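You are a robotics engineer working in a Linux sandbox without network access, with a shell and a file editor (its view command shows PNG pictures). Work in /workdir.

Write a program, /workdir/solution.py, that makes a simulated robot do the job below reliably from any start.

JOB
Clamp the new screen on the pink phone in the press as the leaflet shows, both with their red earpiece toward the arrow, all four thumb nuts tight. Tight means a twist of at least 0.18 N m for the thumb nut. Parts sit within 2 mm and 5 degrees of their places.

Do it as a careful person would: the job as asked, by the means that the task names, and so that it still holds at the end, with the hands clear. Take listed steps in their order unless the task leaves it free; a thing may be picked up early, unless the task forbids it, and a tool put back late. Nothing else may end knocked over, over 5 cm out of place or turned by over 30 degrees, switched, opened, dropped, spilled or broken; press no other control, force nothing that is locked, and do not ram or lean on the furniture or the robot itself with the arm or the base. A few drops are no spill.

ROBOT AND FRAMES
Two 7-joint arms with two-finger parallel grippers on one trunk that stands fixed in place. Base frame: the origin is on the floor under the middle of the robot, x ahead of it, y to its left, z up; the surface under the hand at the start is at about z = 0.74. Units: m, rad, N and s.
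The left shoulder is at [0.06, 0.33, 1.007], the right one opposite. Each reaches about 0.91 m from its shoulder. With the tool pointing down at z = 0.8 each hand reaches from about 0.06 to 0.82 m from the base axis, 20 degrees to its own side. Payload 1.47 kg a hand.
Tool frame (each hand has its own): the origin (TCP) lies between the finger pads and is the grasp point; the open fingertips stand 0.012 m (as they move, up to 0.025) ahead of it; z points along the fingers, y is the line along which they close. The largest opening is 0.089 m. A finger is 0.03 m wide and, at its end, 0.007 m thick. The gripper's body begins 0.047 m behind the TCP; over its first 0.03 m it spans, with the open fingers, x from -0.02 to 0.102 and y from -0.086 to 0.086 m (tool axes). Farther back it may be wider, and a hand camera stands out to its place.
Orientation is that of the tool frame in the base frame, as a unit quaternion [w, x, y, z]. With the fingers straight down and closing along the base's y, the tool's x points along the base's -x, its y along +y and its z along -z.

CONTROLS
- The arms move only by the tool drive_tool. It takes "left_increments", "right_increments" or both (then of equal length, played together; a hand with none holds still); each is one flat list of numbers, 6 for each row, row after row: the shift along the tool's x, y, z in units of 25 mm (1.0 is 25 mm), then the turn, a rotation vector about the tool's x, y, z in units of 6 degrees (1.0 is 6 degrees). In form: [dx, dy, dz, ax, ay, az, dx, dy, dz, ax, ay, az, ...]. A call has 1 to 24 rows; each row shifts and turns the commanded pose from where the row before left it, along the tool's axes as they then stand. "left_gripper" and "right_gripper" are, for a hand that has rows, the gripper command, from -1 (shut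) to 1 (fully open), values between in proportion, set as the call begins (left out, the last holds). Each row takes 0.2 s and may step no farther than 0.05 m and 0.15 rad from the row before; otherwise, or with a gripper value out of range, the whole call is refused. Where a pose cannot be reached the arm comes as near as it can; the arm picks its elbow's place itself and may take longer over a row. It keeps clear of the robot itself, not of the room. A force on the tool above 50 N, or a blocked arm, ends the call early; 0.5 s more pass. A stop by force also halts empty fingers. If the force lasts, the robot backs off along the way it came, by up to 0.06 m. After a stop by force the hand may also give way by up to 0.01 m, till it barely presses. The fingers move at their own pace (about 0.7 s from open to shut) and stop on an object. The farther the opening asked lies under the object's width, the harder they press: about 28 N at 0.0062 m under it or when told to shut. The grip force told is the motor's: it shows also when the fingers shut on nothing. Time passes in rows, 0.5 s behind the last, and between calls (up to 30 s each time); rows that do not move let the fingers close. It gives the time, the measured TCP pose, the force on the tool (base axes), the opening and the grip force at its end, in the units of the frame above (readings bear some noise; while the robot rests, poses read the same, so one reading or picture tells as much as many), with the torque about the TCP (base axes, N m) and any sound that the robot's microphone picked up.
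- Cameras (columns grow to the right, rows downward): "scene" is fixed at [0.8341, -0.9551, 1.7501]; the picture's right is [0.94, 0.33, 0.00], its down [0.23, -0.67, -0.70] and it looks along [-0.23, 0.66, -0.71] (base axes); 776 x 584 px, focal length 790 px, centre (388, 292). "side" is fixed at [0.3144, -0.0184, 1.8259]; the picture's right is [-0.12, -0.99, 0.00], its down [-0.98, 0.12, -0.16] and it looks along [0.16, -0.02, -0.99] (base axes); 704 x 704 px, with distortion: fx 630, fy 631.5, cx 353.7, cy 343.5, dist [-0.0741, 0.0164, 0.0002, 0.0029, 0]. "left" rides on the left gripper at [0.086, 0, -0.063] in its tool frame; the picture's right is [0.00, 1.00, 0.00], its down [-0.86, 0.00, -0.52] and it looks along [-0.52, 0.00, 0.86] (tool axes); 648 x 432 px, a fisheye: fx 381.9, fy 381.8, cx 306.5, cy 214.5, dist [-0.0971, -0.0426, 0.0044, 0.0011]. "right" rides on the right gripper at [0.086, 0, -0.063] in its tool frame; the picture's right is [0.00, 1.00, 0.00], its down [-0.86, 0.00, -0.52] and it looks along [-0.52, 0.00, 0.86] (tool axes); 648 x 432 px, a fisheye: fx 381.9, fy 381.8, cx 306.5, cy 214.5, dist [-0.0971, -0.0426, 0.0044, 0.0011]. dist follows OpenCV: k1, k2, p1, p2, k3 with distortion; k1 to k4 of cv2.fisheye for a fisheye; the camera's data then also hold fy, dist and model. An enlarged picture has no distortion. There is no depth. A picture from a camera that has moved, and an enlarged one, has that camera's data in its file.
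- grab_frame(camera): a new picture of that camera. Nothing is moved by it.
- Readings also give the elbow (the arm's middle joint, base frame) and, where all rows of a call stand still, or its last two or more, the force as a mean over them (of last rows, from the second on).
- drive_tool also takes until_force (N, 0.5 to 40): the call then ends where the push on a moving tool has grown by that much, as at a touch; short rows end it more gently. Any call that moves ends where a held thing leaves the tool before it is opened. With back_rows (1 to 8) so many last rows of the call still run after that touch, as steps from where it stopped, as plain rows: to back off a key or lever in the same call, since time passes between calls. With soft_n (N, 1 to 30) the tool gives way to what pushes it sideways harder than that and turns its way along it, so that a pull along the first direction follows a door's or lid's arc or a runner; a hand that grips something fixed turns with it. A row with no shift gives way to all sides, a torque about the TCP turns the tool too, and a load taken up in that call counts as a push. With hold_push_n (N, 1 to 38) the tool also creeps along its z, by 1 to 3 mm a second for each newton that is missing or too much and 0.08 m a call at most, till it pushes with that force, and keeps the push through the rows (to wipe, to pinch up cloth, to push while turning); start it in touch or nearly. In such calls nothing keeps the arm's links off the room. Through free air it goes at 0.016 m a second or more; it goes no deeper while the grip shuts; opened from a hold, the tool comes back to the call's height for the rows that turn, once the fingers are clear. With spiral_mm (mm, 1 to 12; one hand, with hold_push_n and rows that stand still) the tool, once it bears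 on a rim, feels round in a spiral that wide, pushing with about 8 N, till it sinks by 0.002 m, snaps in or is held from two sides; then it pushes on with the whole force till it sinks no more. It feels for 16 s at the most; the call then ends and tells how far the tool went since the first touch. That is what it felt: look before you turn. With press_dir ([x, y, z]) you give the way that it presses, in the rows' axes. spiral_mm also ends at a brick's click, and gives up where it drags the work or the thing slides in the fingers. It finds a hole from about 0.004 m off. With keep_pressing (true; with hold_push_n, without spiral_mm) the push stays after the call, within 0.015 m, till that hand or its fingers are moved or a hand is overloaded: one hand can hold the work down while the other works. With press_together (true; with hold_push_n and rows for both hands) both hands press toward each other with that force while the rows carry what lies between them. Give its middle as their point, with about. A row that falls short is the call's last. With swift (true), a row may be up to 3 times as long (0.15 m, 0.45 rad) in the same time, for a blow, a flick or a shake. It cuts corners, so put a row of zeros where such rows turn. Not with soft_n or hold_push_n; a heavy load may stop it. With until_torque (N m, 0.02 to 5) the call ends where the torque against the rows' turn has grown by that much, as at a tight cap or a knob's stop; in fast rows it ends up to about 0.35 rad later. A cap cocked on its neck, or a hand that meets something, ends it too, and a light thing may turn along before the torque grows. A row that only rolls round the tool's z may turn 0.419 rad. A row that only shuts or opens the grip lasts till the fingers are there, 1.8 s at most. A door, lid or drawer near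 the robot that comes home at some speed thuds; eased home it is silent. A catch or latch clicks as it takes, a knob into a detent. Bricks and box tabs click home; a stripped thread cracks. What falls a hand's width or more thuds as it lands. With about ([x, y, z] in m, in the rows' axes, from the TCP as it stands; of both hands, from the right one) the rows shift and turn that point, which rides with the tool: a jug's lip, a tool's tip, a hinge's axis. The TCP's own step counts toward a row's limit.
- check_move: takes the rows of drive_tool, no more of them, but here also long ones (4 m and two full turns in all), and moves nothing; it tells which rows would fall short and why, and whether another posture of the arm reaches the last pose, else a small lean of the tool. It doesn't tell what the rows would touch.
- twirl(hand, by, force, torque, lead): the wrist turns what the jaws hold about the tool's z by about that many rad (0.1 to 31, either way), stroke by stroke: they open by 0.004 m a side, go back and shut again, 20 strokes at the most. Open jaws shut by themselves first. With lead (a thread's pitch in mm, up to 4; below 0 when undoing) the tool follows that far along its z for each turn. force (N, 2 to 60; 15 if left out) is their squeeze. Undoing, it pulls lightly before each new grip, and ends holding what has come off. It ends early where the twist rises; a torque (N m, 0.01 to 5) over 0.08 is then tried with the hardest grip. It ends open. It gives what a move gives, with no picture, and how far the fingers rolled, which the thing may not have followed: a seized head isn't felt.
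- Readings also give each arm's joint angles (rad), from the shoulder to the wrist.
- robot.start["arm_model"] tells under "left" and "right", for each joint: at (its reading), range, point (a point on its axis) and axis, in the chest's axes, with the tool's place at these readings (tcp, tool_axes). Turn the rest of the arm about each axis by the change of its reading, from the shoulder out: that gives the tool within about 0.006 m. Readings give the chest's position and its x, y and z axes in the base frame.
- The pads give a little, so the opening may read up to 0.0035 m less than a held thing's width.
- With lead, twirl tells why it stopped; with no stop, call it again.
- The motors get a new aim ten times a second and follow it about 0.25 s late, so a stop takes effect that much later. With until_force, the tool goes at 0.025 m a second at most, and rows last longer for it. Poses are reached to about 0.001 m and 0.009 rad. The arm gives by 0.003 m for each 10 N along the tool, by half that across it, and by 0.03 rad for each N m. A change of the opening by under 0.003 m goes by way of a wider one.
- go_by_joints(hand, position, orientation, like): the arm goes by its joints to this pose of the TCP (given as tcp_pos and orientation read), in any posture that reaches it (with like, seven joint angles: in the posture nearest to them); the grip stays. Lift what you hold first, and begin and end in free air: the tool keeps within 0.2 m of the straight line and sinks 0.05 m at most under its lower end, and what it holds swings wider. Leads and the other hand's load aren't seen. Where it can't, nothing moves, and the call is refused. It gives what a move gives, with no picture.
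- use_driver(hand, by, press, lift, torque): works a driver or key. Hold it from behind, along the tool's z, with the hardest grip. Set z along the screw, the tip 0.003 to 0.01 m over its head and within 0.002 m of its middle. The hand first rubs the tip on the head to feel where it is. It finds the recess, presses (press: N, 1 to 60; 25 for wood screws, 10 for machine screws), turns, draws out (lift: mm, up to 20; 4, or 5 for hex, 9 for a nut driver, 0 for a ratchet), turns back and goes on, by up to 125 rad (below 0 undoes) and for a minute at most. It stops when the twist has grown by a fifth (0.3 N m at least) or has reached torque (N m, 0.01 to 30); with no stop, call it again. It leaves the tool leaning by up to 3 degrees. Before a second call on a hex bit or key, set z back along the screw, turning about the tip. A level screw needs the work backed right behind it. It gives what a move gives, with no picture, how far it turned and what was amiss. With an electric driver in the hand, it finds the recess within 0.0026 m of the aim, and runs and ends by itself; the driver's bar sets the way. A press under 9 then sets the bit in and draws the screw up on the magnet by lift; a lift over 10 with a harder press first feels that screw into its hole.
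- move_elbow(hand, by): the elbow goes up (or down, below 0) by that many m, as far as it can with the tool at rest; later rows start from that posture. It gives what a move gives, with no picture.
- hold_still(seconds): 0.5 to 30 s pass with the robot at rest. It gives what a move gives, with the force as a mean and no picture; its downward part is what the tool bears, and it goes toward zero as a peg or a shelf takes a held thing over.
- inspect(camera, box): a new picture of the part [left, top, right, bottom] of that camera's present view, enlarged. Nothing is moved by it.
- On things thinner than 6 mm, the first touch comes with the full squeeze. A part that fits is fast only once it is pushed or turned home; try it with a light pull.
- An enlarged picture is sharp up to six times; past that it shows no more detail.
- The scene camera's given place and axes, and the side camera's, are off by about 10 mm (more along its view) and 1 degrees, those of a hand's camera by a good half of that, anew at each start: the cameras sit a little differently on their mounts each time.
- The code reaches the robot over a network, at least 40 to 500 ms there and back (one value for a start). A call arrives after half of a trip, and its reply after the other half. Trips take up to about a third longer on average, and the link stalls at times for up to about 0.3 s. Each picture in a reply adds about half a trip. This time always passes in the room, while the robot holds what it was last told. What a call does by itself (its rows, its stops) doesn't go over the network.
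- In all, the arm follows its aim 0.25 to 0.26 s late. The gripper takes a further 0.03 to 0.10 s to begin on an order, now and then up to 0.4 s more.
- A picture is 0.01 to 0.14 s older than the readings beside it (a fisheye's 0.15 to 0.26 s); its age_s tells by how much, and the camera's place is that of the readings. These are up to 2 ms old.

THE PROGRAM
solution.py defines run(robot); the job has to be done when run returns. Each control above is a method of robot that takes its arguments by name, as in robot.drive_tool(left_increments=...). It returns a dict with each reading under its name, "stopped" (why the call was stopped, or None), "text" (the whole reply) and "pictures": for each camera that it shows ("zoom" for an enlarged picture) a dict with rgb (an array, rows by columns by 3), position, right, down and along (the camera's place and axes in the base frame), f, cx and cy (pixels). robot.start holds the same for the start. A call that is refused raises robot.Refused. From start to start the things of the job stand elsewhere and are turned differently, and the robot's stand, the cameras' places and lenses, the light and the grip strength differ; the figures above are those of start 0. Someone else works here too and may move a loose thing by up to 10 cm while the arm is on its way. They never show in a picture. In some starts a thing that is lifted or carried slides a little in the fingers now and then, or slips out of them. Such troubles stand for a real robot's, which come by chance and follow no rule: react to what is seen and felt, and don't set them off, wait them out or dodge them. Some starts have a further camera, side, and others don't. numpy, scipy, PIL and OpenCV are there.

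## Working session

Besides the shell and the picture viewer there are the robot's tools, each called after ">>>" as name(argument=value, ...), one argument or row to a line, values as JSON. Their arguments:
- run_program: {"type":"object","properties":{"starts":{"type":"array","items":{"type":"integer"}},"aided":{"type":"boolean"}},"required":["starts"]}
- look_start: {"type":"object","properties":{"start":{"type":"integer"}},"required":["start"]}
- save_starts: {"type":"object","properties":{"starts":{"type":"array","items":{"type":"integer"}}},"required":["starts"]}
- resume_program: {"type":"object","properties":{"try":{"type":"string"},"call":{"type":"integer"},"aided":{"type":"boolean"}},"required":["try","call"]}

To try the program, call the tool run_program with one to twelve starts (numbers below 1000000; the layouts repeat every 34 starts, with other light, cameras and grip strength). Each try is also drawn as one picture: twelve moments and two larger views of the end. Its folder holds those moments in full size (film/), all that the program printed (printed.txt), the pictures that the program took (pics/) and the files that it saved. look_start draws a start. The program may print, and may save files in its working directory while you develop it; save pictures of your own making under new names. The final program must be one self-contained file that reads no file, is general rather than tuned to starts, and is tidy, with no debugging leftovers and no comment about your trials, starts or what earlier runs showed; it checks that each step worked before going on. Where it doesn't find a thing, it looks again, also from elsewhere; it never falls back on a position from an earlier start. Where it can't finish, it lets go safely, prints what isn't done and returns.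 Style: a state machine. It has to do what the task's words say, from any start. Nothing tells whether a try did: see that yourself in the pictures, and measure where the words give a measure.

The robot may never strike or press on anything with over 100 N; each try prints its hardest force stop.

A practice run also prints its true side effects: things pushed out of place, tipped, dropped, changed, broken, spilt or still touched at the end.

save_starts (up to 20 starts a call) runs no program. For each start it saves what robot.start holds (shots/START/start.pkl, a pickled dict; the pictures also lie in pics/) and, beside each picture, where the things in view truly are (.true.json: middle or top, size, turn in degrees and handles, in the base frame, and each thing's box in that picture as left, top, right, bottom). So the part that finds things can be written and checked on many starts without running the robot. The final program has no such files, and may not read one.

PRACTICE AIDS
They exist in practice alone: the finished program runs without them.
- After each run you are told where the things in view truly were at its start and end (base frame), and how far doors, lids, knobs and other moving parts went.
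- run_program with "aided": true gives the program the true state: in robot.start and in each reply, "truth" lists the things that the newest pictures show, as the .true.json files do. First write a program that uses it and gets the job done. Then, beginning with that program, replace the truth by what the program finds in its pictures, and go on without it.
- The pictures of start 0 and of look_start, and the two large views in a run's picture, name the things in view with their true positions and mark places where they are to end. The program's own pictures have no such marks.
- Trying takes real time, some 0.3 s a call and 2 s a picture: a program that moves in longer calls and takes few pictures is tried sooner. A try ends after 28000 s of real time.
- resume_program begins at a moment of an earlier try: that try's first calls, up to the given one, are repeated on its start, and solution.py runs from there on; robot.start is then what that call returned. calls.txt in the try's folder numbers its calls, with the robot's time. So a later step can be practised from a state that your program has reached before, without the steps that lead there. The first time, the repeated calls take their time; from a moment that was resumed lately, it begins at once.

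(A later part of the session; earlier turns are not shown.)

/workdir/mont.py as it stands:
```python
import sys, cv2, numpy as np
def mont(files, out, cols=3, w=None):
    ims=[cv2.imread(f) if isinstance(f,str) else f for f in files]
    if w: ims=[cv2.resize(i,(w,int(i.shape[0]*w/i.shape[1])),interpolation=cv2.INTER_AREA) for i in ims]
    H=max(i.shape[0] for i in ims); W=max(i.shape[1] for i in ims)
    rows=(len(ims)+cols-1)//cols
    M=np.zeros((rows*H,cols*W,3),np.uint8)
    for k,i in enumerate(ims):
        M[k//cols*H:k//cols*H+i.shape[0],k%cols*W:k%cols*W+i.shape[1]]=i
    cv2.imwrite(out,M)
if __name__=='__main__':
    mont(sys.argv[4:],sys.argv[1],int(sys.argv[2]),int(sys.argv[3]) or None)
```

View /workdir/v/a.png

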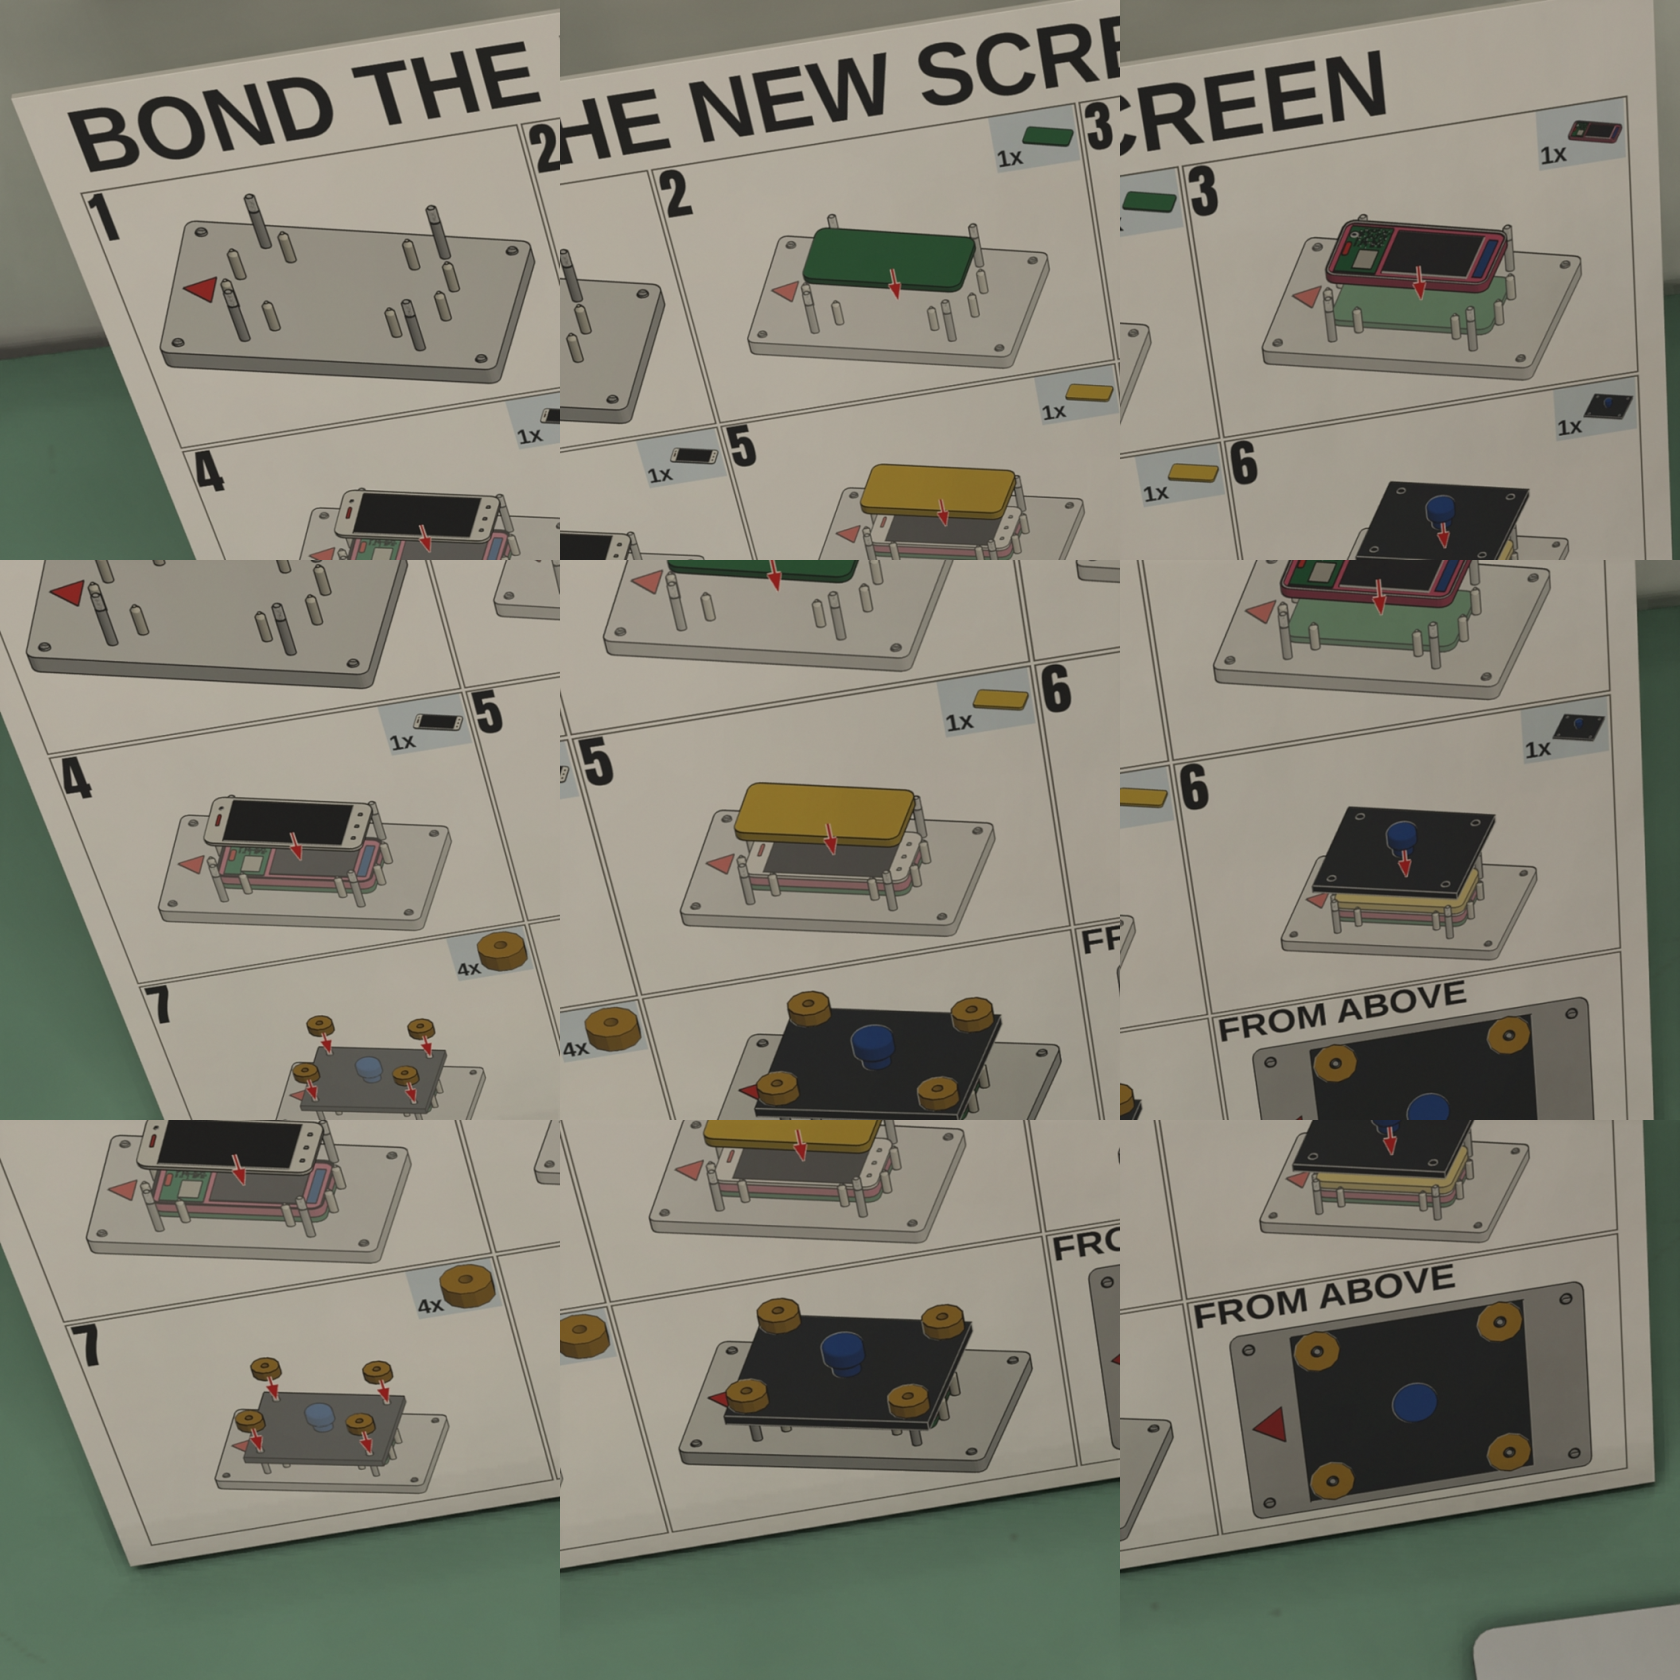

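View /workdir/v/b.png

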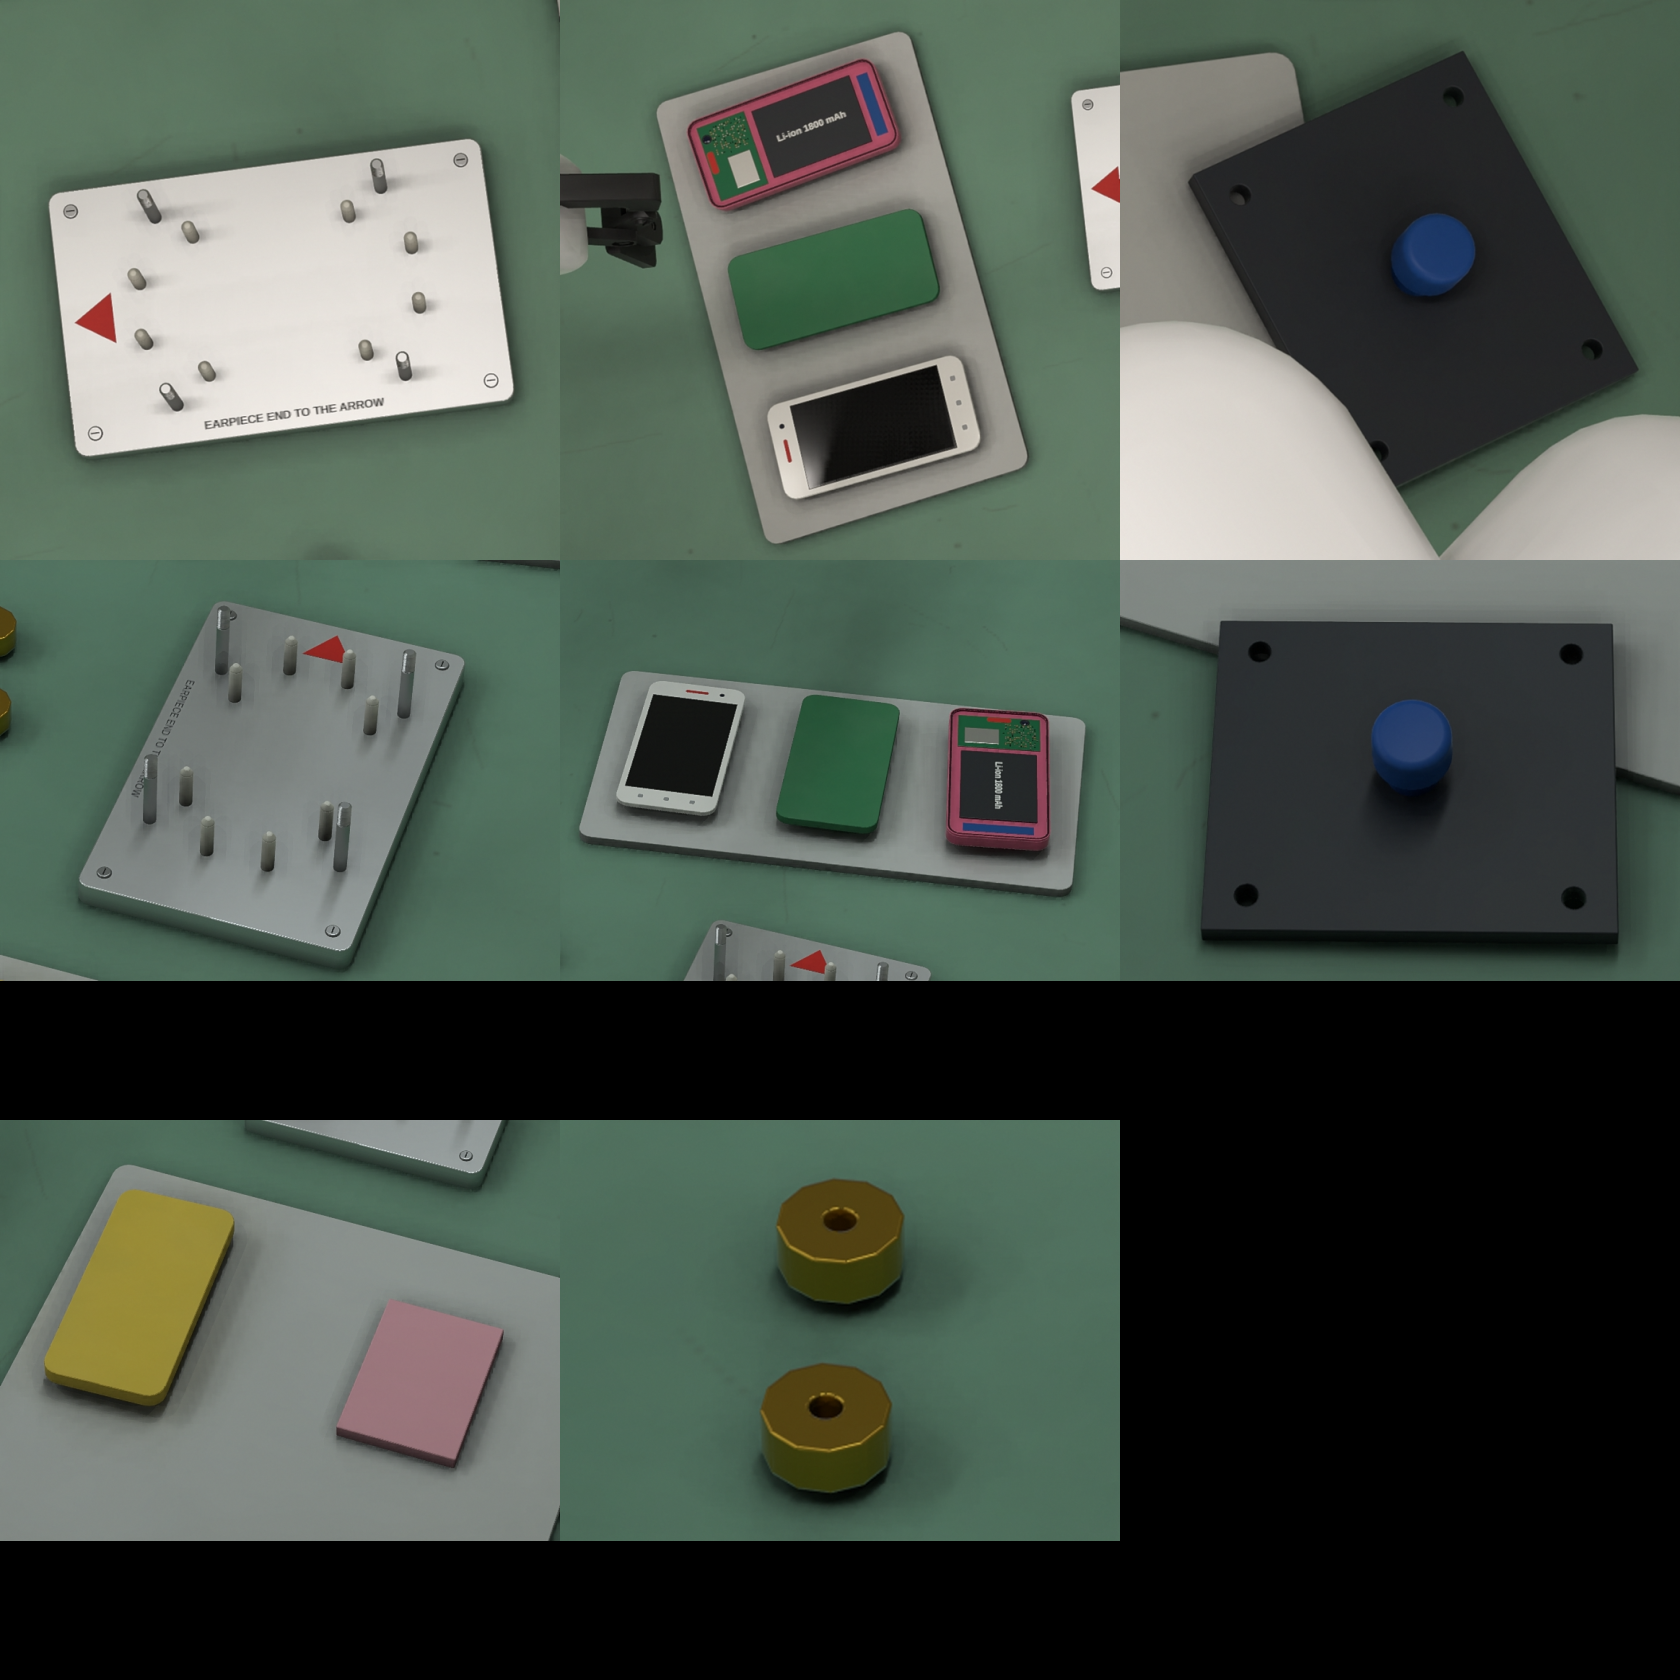

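```bash
cd /workdir; ls shots/*/pics/*side.png; python3 mont.py v/a.png 3 620 shots/{1,2,3,4,5,6,7,8,9}/pics/000_scene.png; python3 mont.py v/b.png 3 620 shots/{10,11,12,13,14,15,16}/pics/000_scene.png
cat > lay.py <<'EOF'
import json,glob,pickle,numpy as np,sys
for s in map(int,sys.argv[1:]):
    th={}
    for f in glob.glob(f'shots/{s}/pics/*.true.json'):
        for t in json.load(open(f))['things']:
            th[(t['name'],tuple(t['centre']))]=t
    st=pickle.load(open(f'shots/{s}/start.pkl','rb'))
    print(s, 'L',st['left_tcp_pos'],'R',st['right_tcp_pos'], 'cam',st['pictures']['scene']['position'], st['pictures']['scene']['f'], 'side' in st['pictures'])
    print('   ', '; '.join(f"{k[0].split()[-2][:3]+k[0].split()[-1][:3]} {t['centre'][0]:.2f},{t['centre'][1]:.2f},{t['centre'][2]:.3f} {t['yaw']:.0f}"+(f" t{t['tilt']}" if t['tilt'] else '') for k,t in sorted(th.items()) if k[0] not in('headphone jack','earpiece','fingerprint reader','selfie camera') and len(k[0].split())>1))
EOF
python3 lay.py $(seq 0 16)
```

```text
shots/0/pics/000_side.png
shots/1/pics/000_side.png
shots/10/pics/000_side.png
shots/11/pics/000_side.png
shots/12/pics/000_side.png
shots/13/pics/000_side.png
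shots/14/pics/000_side.png
shots/15/pics/000_side.png
shots/16/pics/000_side.png
shots/2/pics/000_side.png
shots/3/pics/000_side.png
shots/4/pics/000_side.png
shots/5/pics/000_side.png
shots/6/pics/000_side.png
shots/7/pics/000_side.png
shots/8/pics/000_side.png
shots/9/pics/000_side.png
0 L [0.5276, 0.3583, 1.0027] R [0.4384, -0.1489, 1.0225] cam [ 0.8341 -0.9551  1.7501] 790.5 True
    silpad 0.55,0.29,0.755 -82; parboa 0.55,0.29,0.746 -80; newscr 0.46,0.28,0.754 -82; pinpho 0.64,0.31,0.757 -76; prepla 0.64,-0.38,0.761 -162 t3; parboa 0.60,-0.23,0.746 -90; thunut 0.37,-0.24,0.747 63; thunut 0.42,0.09,0.747 87; thunut 0.44,0.04,0.747 -156; thunut 0.85,-0.22,0.747 -32; foapad 0.52,-0.18,0.757 -88
1 L [0.4254, 0.1824, 1.0403] R [0.3679, -0.1336, 1.1007] cam [ 0.198  -0.7692  1.3573] 680.1 True
    silpad 0.53,0.27,0.755 -91; parboa 0.53,0.27,0.746 -89; newscr 0.44,0.27,0.754 -91; pinpho 0.62,0.27,0.757 -85; prepla 0.77,-0.26,0.761 21 t3; parboa 0.60,-0.23,0.746 -90; thunut 0.40,-0.05,0.747 -86; thunut 0.50,0.08,0.747 136; thunut 0.55,-0.39,0.747 164; thunut 0.72,-0.09,0.750 61 t33; foapad 0.52,-0.18,0.757 -88
2 L [0.4301, 0.1708, 1.0513] R [0.4102, -0.2145, 1.0799] cam [ 0.7183 -0.6947  1.5478] 569.4 True
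    silpad 0.57,0.32,0.755 -62; parboa 0.57,0.32,0.746 -60; newscr 0.49,0.28,0.754 -62; pinpho 0.65,0.37,0.757 -56; prepla 0.80,-0.20,0.764 -172 t5; parboa 0.65,-0.17,0.746 -90; thunut 0.44,-0.12,0.747 72; thunut 0.45,-0.28,0.747 36; thunut 0.56,-0.24,0.753 -173; thunut 0.81,-0.37,0.747 -144; foapad 0.56,-0.14,0.757 -88
3 L [0.4243, 0.1852, 1.0642] R [0.4237, -0.186, 1.0171] cam [ 0.018  -0.874   2.3302] 802.3 True
    silpad 0.56,0.26,0.755 -120; parboa 0.56,0.26,0.746 -118; newscr 0.47,0.30,0.754 -120; pinpho 0.64,0.21,0.757 -114; prepla 0.77,-0.36,0.763 -95; parboa 0.66,-0.26,0.746 -89; thunut 0.42,-0.33,0.747 -35; thunut 0.47,-0.15,0.747 -23; thunut 0.48,-0.22,0.747 166; thunut 0.59,-0.13,0.748 32 t7; foapad 0.58,-0.23,0.757 -87
4 L [0.48, 0.2349, 0.9998] R [0.4251, -0.1829, 1.071] cam [ 0.2047 -0.4777  1.6682] 620.9 True
    silpad 0.60,0.35,0.755 -74; parboa 0.60,0.35,0.746 -72; newscr 0.51,0.33,0.754 -74; pinpho 0.69,0.38,0.757 -68; prepla 0.67,-0.13,0.770 -87; parboa 0.62,-0.17,0.746 -90; thunut 0.47,-0.37,0.747 153; thunut 0.73,-0.25,0.753 170; thunut 0.76,-0.34,0.747 156; thunut 0.88,-0.15,0.747 89; foapad 0.54,-0.13,0.757 -88
5 L [0.4189, 0.2876, 1.0395] R [0.3789, -0.0994, 1.0979] cam [ 0.1399 -0.6517  1.3853] 760.9 True
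    silpad 0.48,0.39,0.755 -105; parboa 0.48,0.39,0.746 -104; newscr 0.39,0.41,0.754 -105; pinpho 0.57,0.37,0.757 -100; prepla 0.66,-0.02,0.770 -102 t1; parboa 0.60,-0.11,0.746 -89; thunut 0.36,0.04,0.747 -155; thunut 0.55,-0.29,0.747 67; thunut 0.62,-0.30,0.747 -69; thunut 0.78,-0.11,0.747 -167; foapad 0.52,-0.07,0.757 -87
6 L [0.3901, 0.312, 1.0766] R [0.4558, -0.0802, 1.0498] cam [0.4804 0.6112 1.5431] 737.5 True
    silpad 0.64,0.33,0.755 -88; parboa 0.64,0.33,0.746 -87; newscr 0.55,0.32,0.754 -88; pinpho 0.73,0.33,0.757 -83; prepla 0.52,0.12,0.757 -104; parboa 0.71,-0.11,0.746 -92; thunut 0.48,-0.09,0.747 -126; thunut 0.63,-0.24,0.751 -155 t44; thunut 0.70,-0.07,0.753 -178; thunut 0.77,0.02,0.751 -140 t37; foapad 0.63,-0.07,0.757 -90
7 L [0.4044, 0.2253, 1.0282] R [0.3574, -0.1603, 1.0963] cam [ 0.3223 -0.519   1.5812] 711.0 True
    silpad 0.64,0.37,0.755 -82; parboa 0.64,0.37,0.746 -81; newscr 0.55,0.36,0.754 -82; pinpho 0.73,0.39,0.757 -77; prepla 0.62,-0.22,0.763 -170; thunut 0.56,0.12,0.747 26; thunut 0.70,-0.35,0.747 -178; thunut 0.74,-0.15,0.753 -53; thunut 0.78,-0.26,0.747 7; foapad 0.59,-0.07,0.757 -79
8 L [0.3929, 0.2447, 1.1052] R [0.3679, -0.1341, 1.0968] cam [ 0.3678 -0.5734  1.5806] 613.4 True
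    silpad 0.61,0.27,0.755 -90; parboa 0.61,0.27,0.746 -89; newscr 0.52,0.27,0.754 -90; pinpho 0.70,0.28,0.757 -85; prepla 0.69,-0.07,0.766 -83 t4; parboa 0.60,-0.23,0.746 -90; thunut 0.53,-0.39,0.747 74; thunut 0.56,-0.07,0.750 -159 t28; thunut 0.79,-0.21,0.747 -106; thunut 0.86,-0.24,0.747 174; foapad 0.52,-0.18,0.757 -88
9 L [0.3999, 0.2328, 1.0769] R [0.4493, -0.1111, 1.0089] cam [ 0.2189 -0.5918  1.9493] 802.3 True
    silpad 0.59,0.37,0.755 -89; parboa 0.59,0.37,0.746 -88; newscr 0.50,0.37,0.754 -89; pinpho 0.68,0.37,0.757 -84; prepla 0.65,-0.30,0.760 10 t3; parboa 0.65,-0.12,0.746 -90; thunut 0.41,-0.24,0.747 143; thunut 0.45,-0.09,0.747 -156; thunut 0.77,0.11,0.747 -173; thunut 0.86,-0.22,0.747 25; foapad 0.56,-0.09,0.757 -88
10 L [0.4178, 0.3323, 1.0662] R [0.3817, -0.088, 1.058] cam [0.2675 0.7865 1.4014] 684.7 True
    silpad 0.55,0.35,0.755 -93; parboa 0.55,0.35,0.746 -91; newscr 0.46,0.36,0.754 -93; pinpho 0.64,0.35,0.757 -87; prepla 0.62,-0.06,0.766 -5 t8; parboa 0.58,-0.17,0.746 -87; thunut 0.41,0.13,0.747 -106; thunut 0.53,-0.25,0.753 145; thunut 0.69,0.12,0.747 -28; thunut 0.78,-0.10,0.747 82; foapad 0.50,-0.14,0.757 -85
11 L [0.4217, 0.1906, 1.0571] R [0.3759, -0.1099, 1.0667] cam [ 0.3468 -0.4715  1.5863] 668.9 True
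    silpad 0.63,0.31,0.755 -92; parboa 0.63,0.31,0.746 -91; newscr 0.54,0.31,0.754 -92; pinpho 0.72,0.31,0.757 -87; prepla 0.73,-0.06,0.769 -119 t6; parboa 0.65,-0.17,0.746 -90; thunut 0.43,-0.13,0.747 -67; thunut 0.58,-0.31,0.751 -60 t41; thunut 0.76,-0.22,0.753 -161; thunut 0.84,-0.21,0.747 -97; foapad 0.56,-0.14,0.757 -88
12 L [0.4111, 0.2128, 1.0951] R [0.4342, -0.1604, 1.0697] cam [0.1926 0.7603 1.3661] 675.8 True
    silpad 0.52,0.35,0.755 -90; parboa 0.52,0.35,0.746 -88; newscr 0.43,0.35,0.754 -90; pinpho 0.61,0.36,0.757 -85; prepla 0.52,-0.37,0.761 5 t3; parboa 0.64,-0.21,0.746 -96; thunut 0.52,-0.00,0.747 81; thunut 0.54,0.08,0.747 -142; thunut 0.65,-0.04,0.747 -86; thunut 0.66,-0.29,0.753 -78; foapad 0.56,-0.17,0.757 -94
13 L [0.4751, 0.2442, 0.9986] R [0.4218, -0.1904, 1.0387] cam [0.8271 0.5797 1.5804] 682.3 True
    silpad 0.55,0.28,0.755 -68; parboa 0.55,0.28,0.746 -67; newscr 0.47,0.24,0.754 -68; pinpho 0.64,0.32,0.757 -63; prepla 0.72,-0.04,0.769 155 t7; parboa 0.64,-0.16,0.746 -91; thunut 0.56,-0.33,0.747 21; thunut 0.65,-0.34,0.747 172; thunut 0.68,-0.27,0.753 130; thunut 0.84,-0.27,0.747 -140; foapad 0.56,-0.12,0.757 -89
14 L [0.3857, 0.2554, 1.0969] R [0.4777, -0.1318, 1.0575] cam [0.2282 0.9232 1.718 ] 802.3 True
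    silpad 0.64,0.38,0.755 -93; newscr 0.55,0.38,0.754 -93; pinpho 0.73,0.38,0.757 -88; prepla 0.72,-0.11,0.770 -93; parboa 0.66,-0.14,0.746 -96; thunut 0.44,-0.04,0.747 -49; thunut 0.49,-0.20,0.747 -24; thunut 0.63,0.02,0.747 121; thunut 0.77,0.06,0.747 175; foapad 0.58,-0.09,0.757 -94
15 L [0.4118, 0.2113, 1.0334] R [0.4383, -0.1481, 1.0281] cam [ 0.8653 -0.5475  1.5076] 571.8 True
    silpad 0.53,0.28,0.755 -87; parboa 0.53,0.28,0.746 -86; newscr 0.44,0.27,0.754 -87; pinpho 0.62,0.28,0.757 -82; prepla 0.67,-0.11,0.770 65; parboa 0.62,-0.19,0.746 -88; thunut 0.45,-0.09,0.747 -171; thunut 0.45,-0.37,0.747 44; thunut 0.64,-0.36,0.747 -115; thunut 0.71,-0.31,0.753 40; foapad 0.54,-0.15,0.757 -86
16 L [0.414, 0.2066, 1.0488] R [0.4432, -0.1333, 1.0584] cam [0.3881 0.7499 1.4241] 609.3 True
    silpad 0.62,0.35,0.755 -78; parboa 0.62,0.35,0.746 -76; newscr 0.53,0.33,0.754 -78; pinpho 0.71,0.37,0.757 -72; prepla 0.70,-0.09,0.770 100; parboa 0.64,-0.15,0.746 -80; thunut 0.61,-0.16,0.753 12; thunut 0.65,-0.38,0.747 -41; thunut 0.74,-0.36,0.747 -11; thunut 0.81,0.10,0.747 4; foapad 0.54,-0.13,0.757 -77
```

View /workdir/v/a.png

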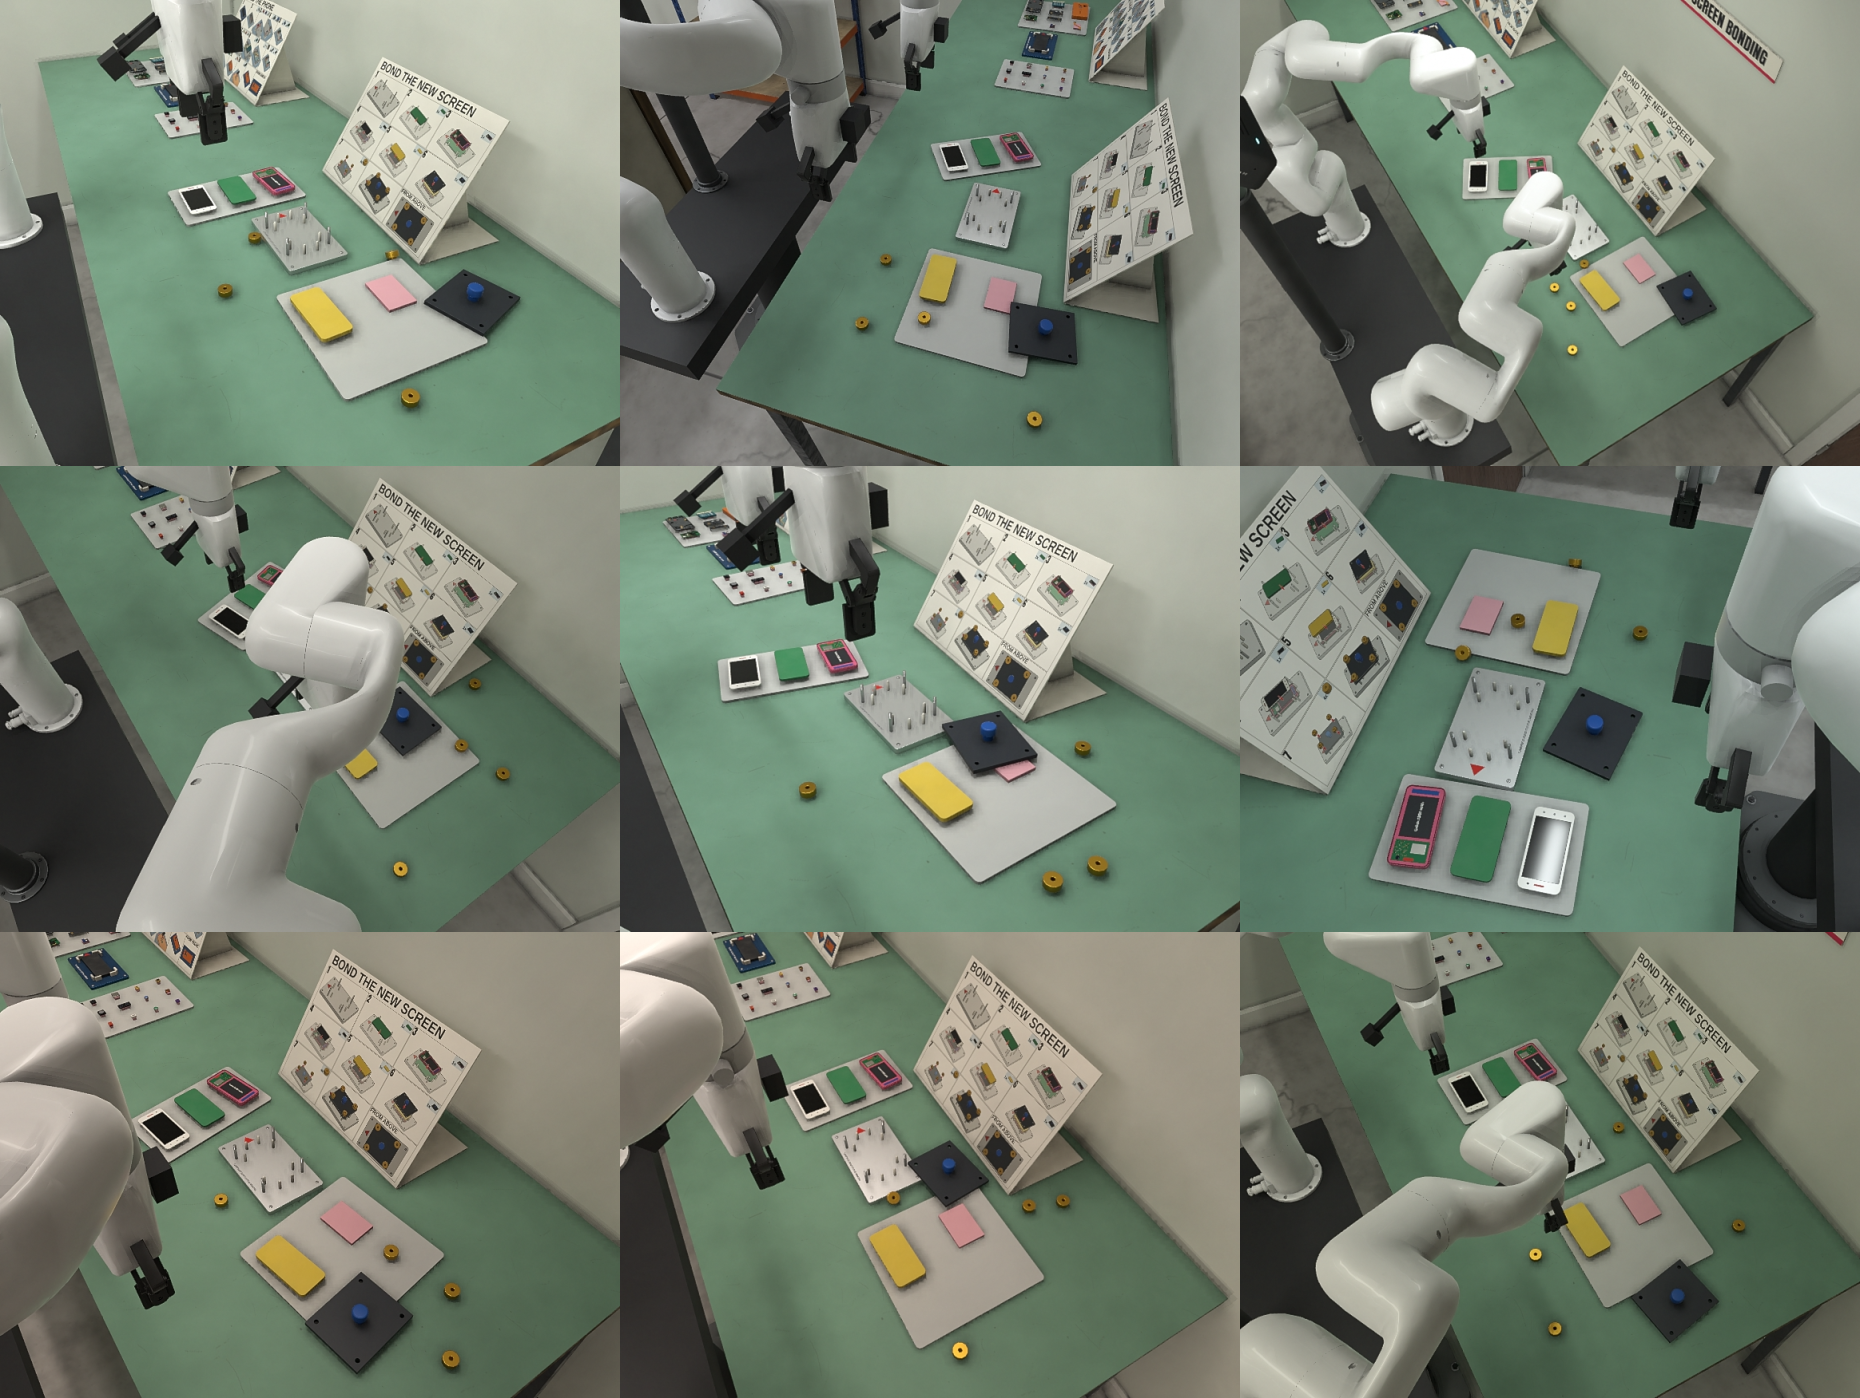

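View /workdir/v/b.png

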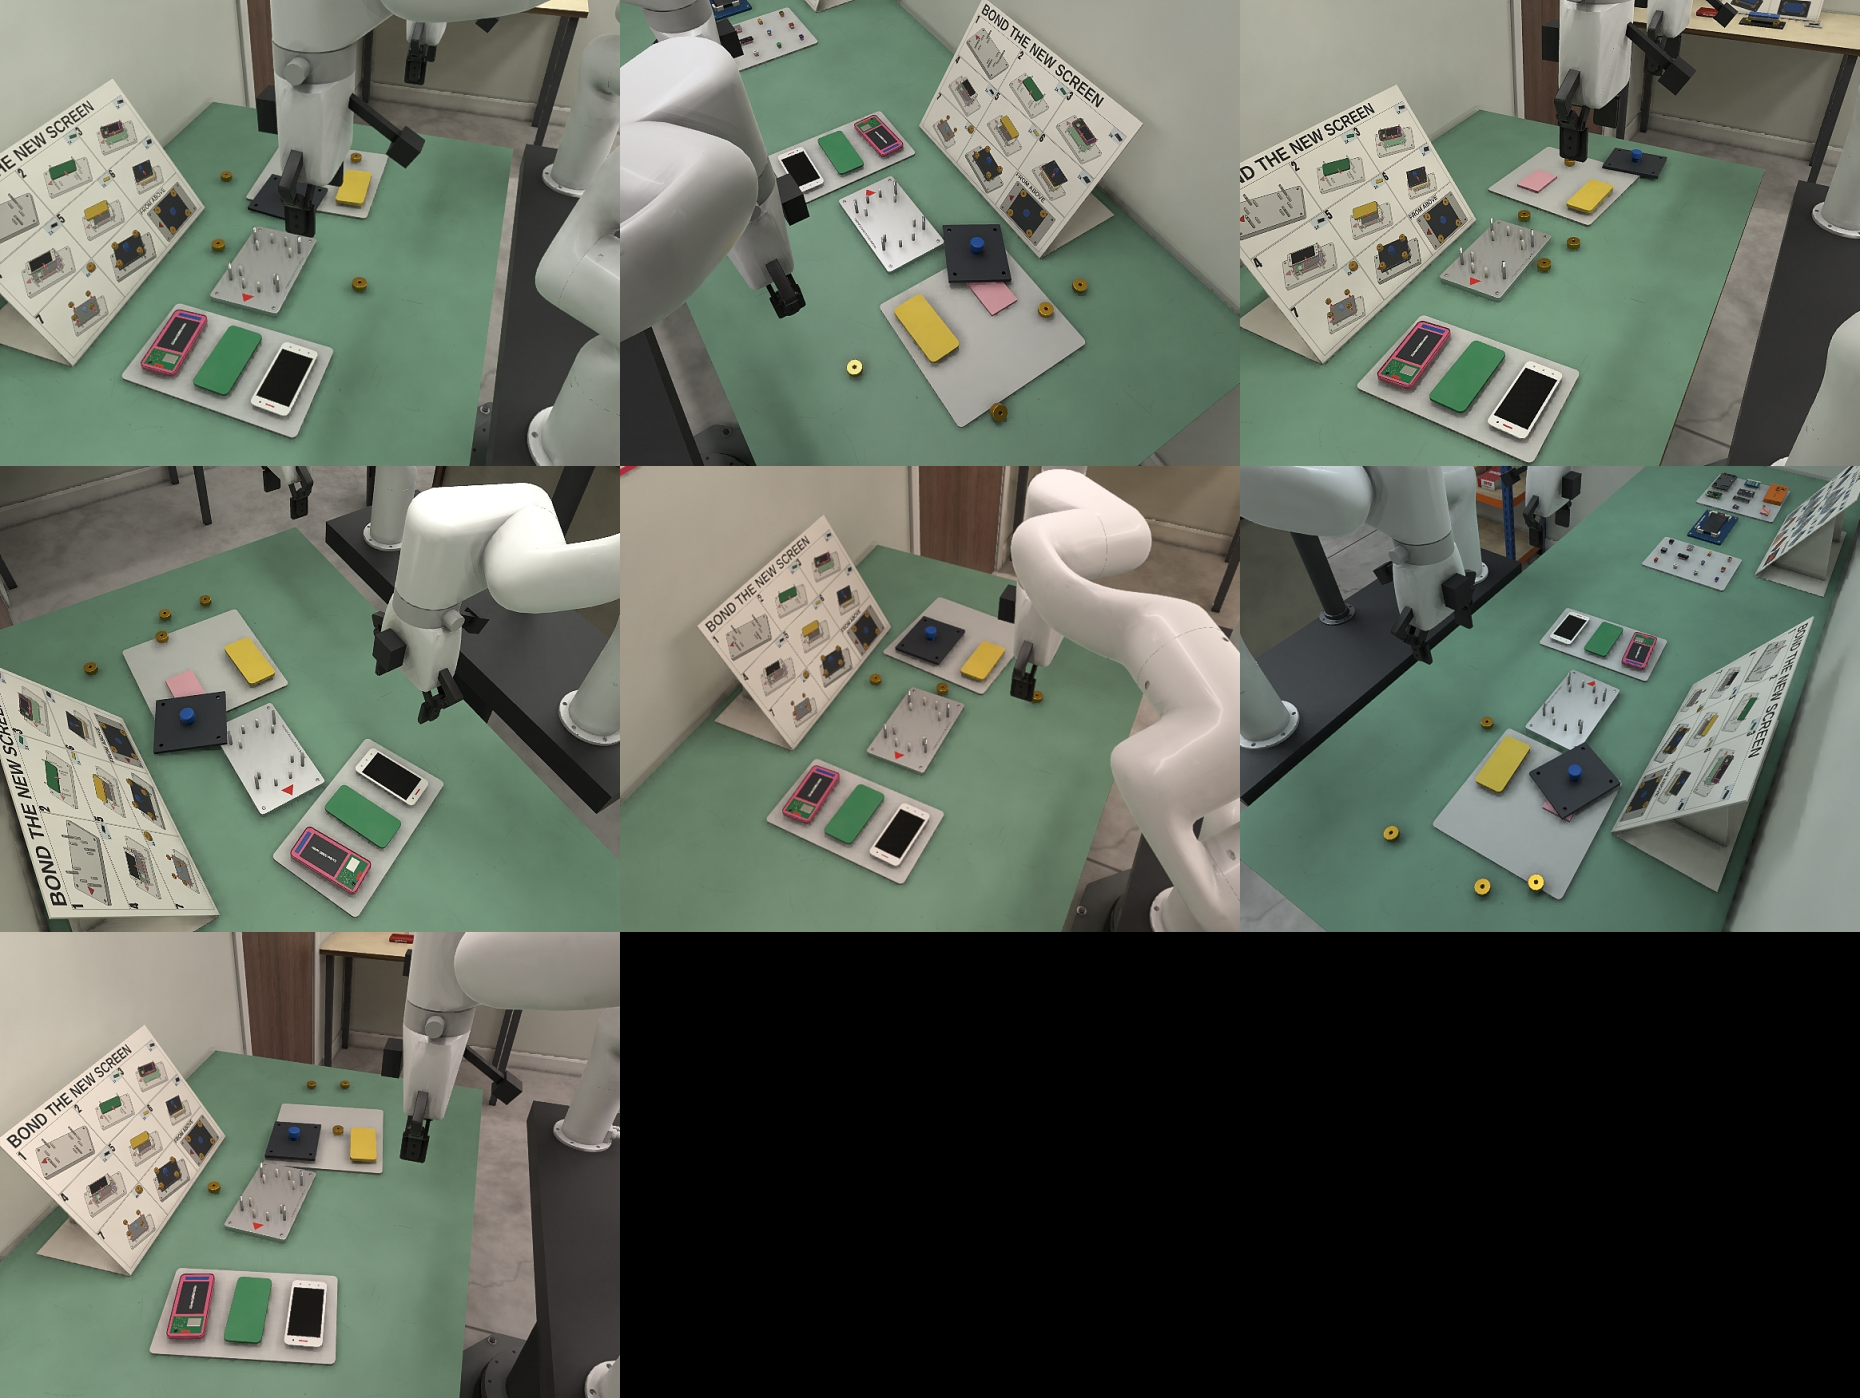

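```bash
cd /workdir; python3 mont.py v/a.png 4 470 shots/{1,2,3,4,5,6,7,8,9,10,11,12,13,14,15,16}/pics/000_side.png
cat > solution.py <<'EOF'
import numpy as np, pickle, time
from scipy.spatial.transform import Rotation as Rot
def pose(r,h):
    q=r[h+'_orientation']; return np.array(r[h+'_tcp_pos']), Rot.from_quat([q[1],q[2],q[3],q[0]]).as_matrix()
def down(yaw,tilt=0,roll=0):
    return Rot.from_euler('z',yaw,degrees=True).as_matrix()@np.diag([-1.,1,-1])@Rot.from_euler('yx',[tilt,roll],degrees=True).as_matrix()
LOG=[]
def keep(r,tag):
    LOG.append((tag,r)); return r
def move(robot,r,h,p,R,**kw):
    p0,R0=pose(r,h); rv=Rot.from_matrix(R0.T@R).as_rotvec()
    n=int(max(1,np.ceil(np.linalg.norm(p-p0)/0.03),np.ceil(np.linalg.norm(rv)/0.14)))
    rows=[]
    for i in range(n):
        Ri=R0@Rot.from_rotvec(rv*i/n).as_matrix()
        rows+=list(Ri.T@(p-p0)/n/0.025)+list(rv/n/np.radians(6))
    t=time.time()
    r=robot.drive_tool(**{h+'_increments':[float(x) for x in rows]},**kw)
    p1,R1=pose(r,h)
    print('move',h,n,'rows; real',round(time.time()-t,2),'err mm',np.round((p1-p)*1000,2),'rot',np.round(Rot.from_matrix(R1@R.T).as_rotvec(),4),r['stopped'],list(r.get('pictures',{})),r[h+'_joint angles'],r['clock'])
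    return r
def run(robot):
    r=keep(robot.start,'start')
    r=move(robot,r,'right',np.array([0.4,-0.3,1.0]),down(0))
    print(r['text']); print(r.keys())
    c=np.array([0.565,0.05,0.752])
    for yaw,h,tilt,roll,off in [(0,0.15,0,0,0.03),(-45,0.10,0,0,0.03),(-90,0.10,0,0,0.03),(-90,0.06,0,0,0.0),(-90,0.12,20,0,0.0),(-90,0.12,0,20,0.0),(-135,0.10,0,0,0.03),(-180,0.10,0,0,0.03),(-235,0.10,0,0,0.03),(-270,0.10,0,0,0.03)]:
        R=down(yaw,tilt,roll)
        p=c-R[:,2]*h-R[:,0]*off
        r=move(robot,r,'left',p,R)
        r=move(robot,r,'left',p,R)
        t=time.time()
        g=robot.grab_frame(camera='left')
        print('grab',time.time()-t,list(g.keys()))
        keep(r,'move'); keep(g,'grab')
        pic=g['pictures']['left']
        p1,R1=pose(r,'left')
        print('  cam in tool',np.round(R1.T@(pic['position']-p1),5), np.round(R1.T@pic['along'],4),np.round(R1.T@pic['right'],4),r['left_orientation'])
        keep(robot.inspect(camera='left',box=[120,20,520,400]),'zoom')
    print(robot.check_move(left_increments=[0,0,0,0,0,0, 20,0,0,0,0,0]))
    print(robot.hold_still(seconds=0.5))
    pickle.dump(LOG,open('log.pkl','wb'))
EOF
```

```text
(no output)
```

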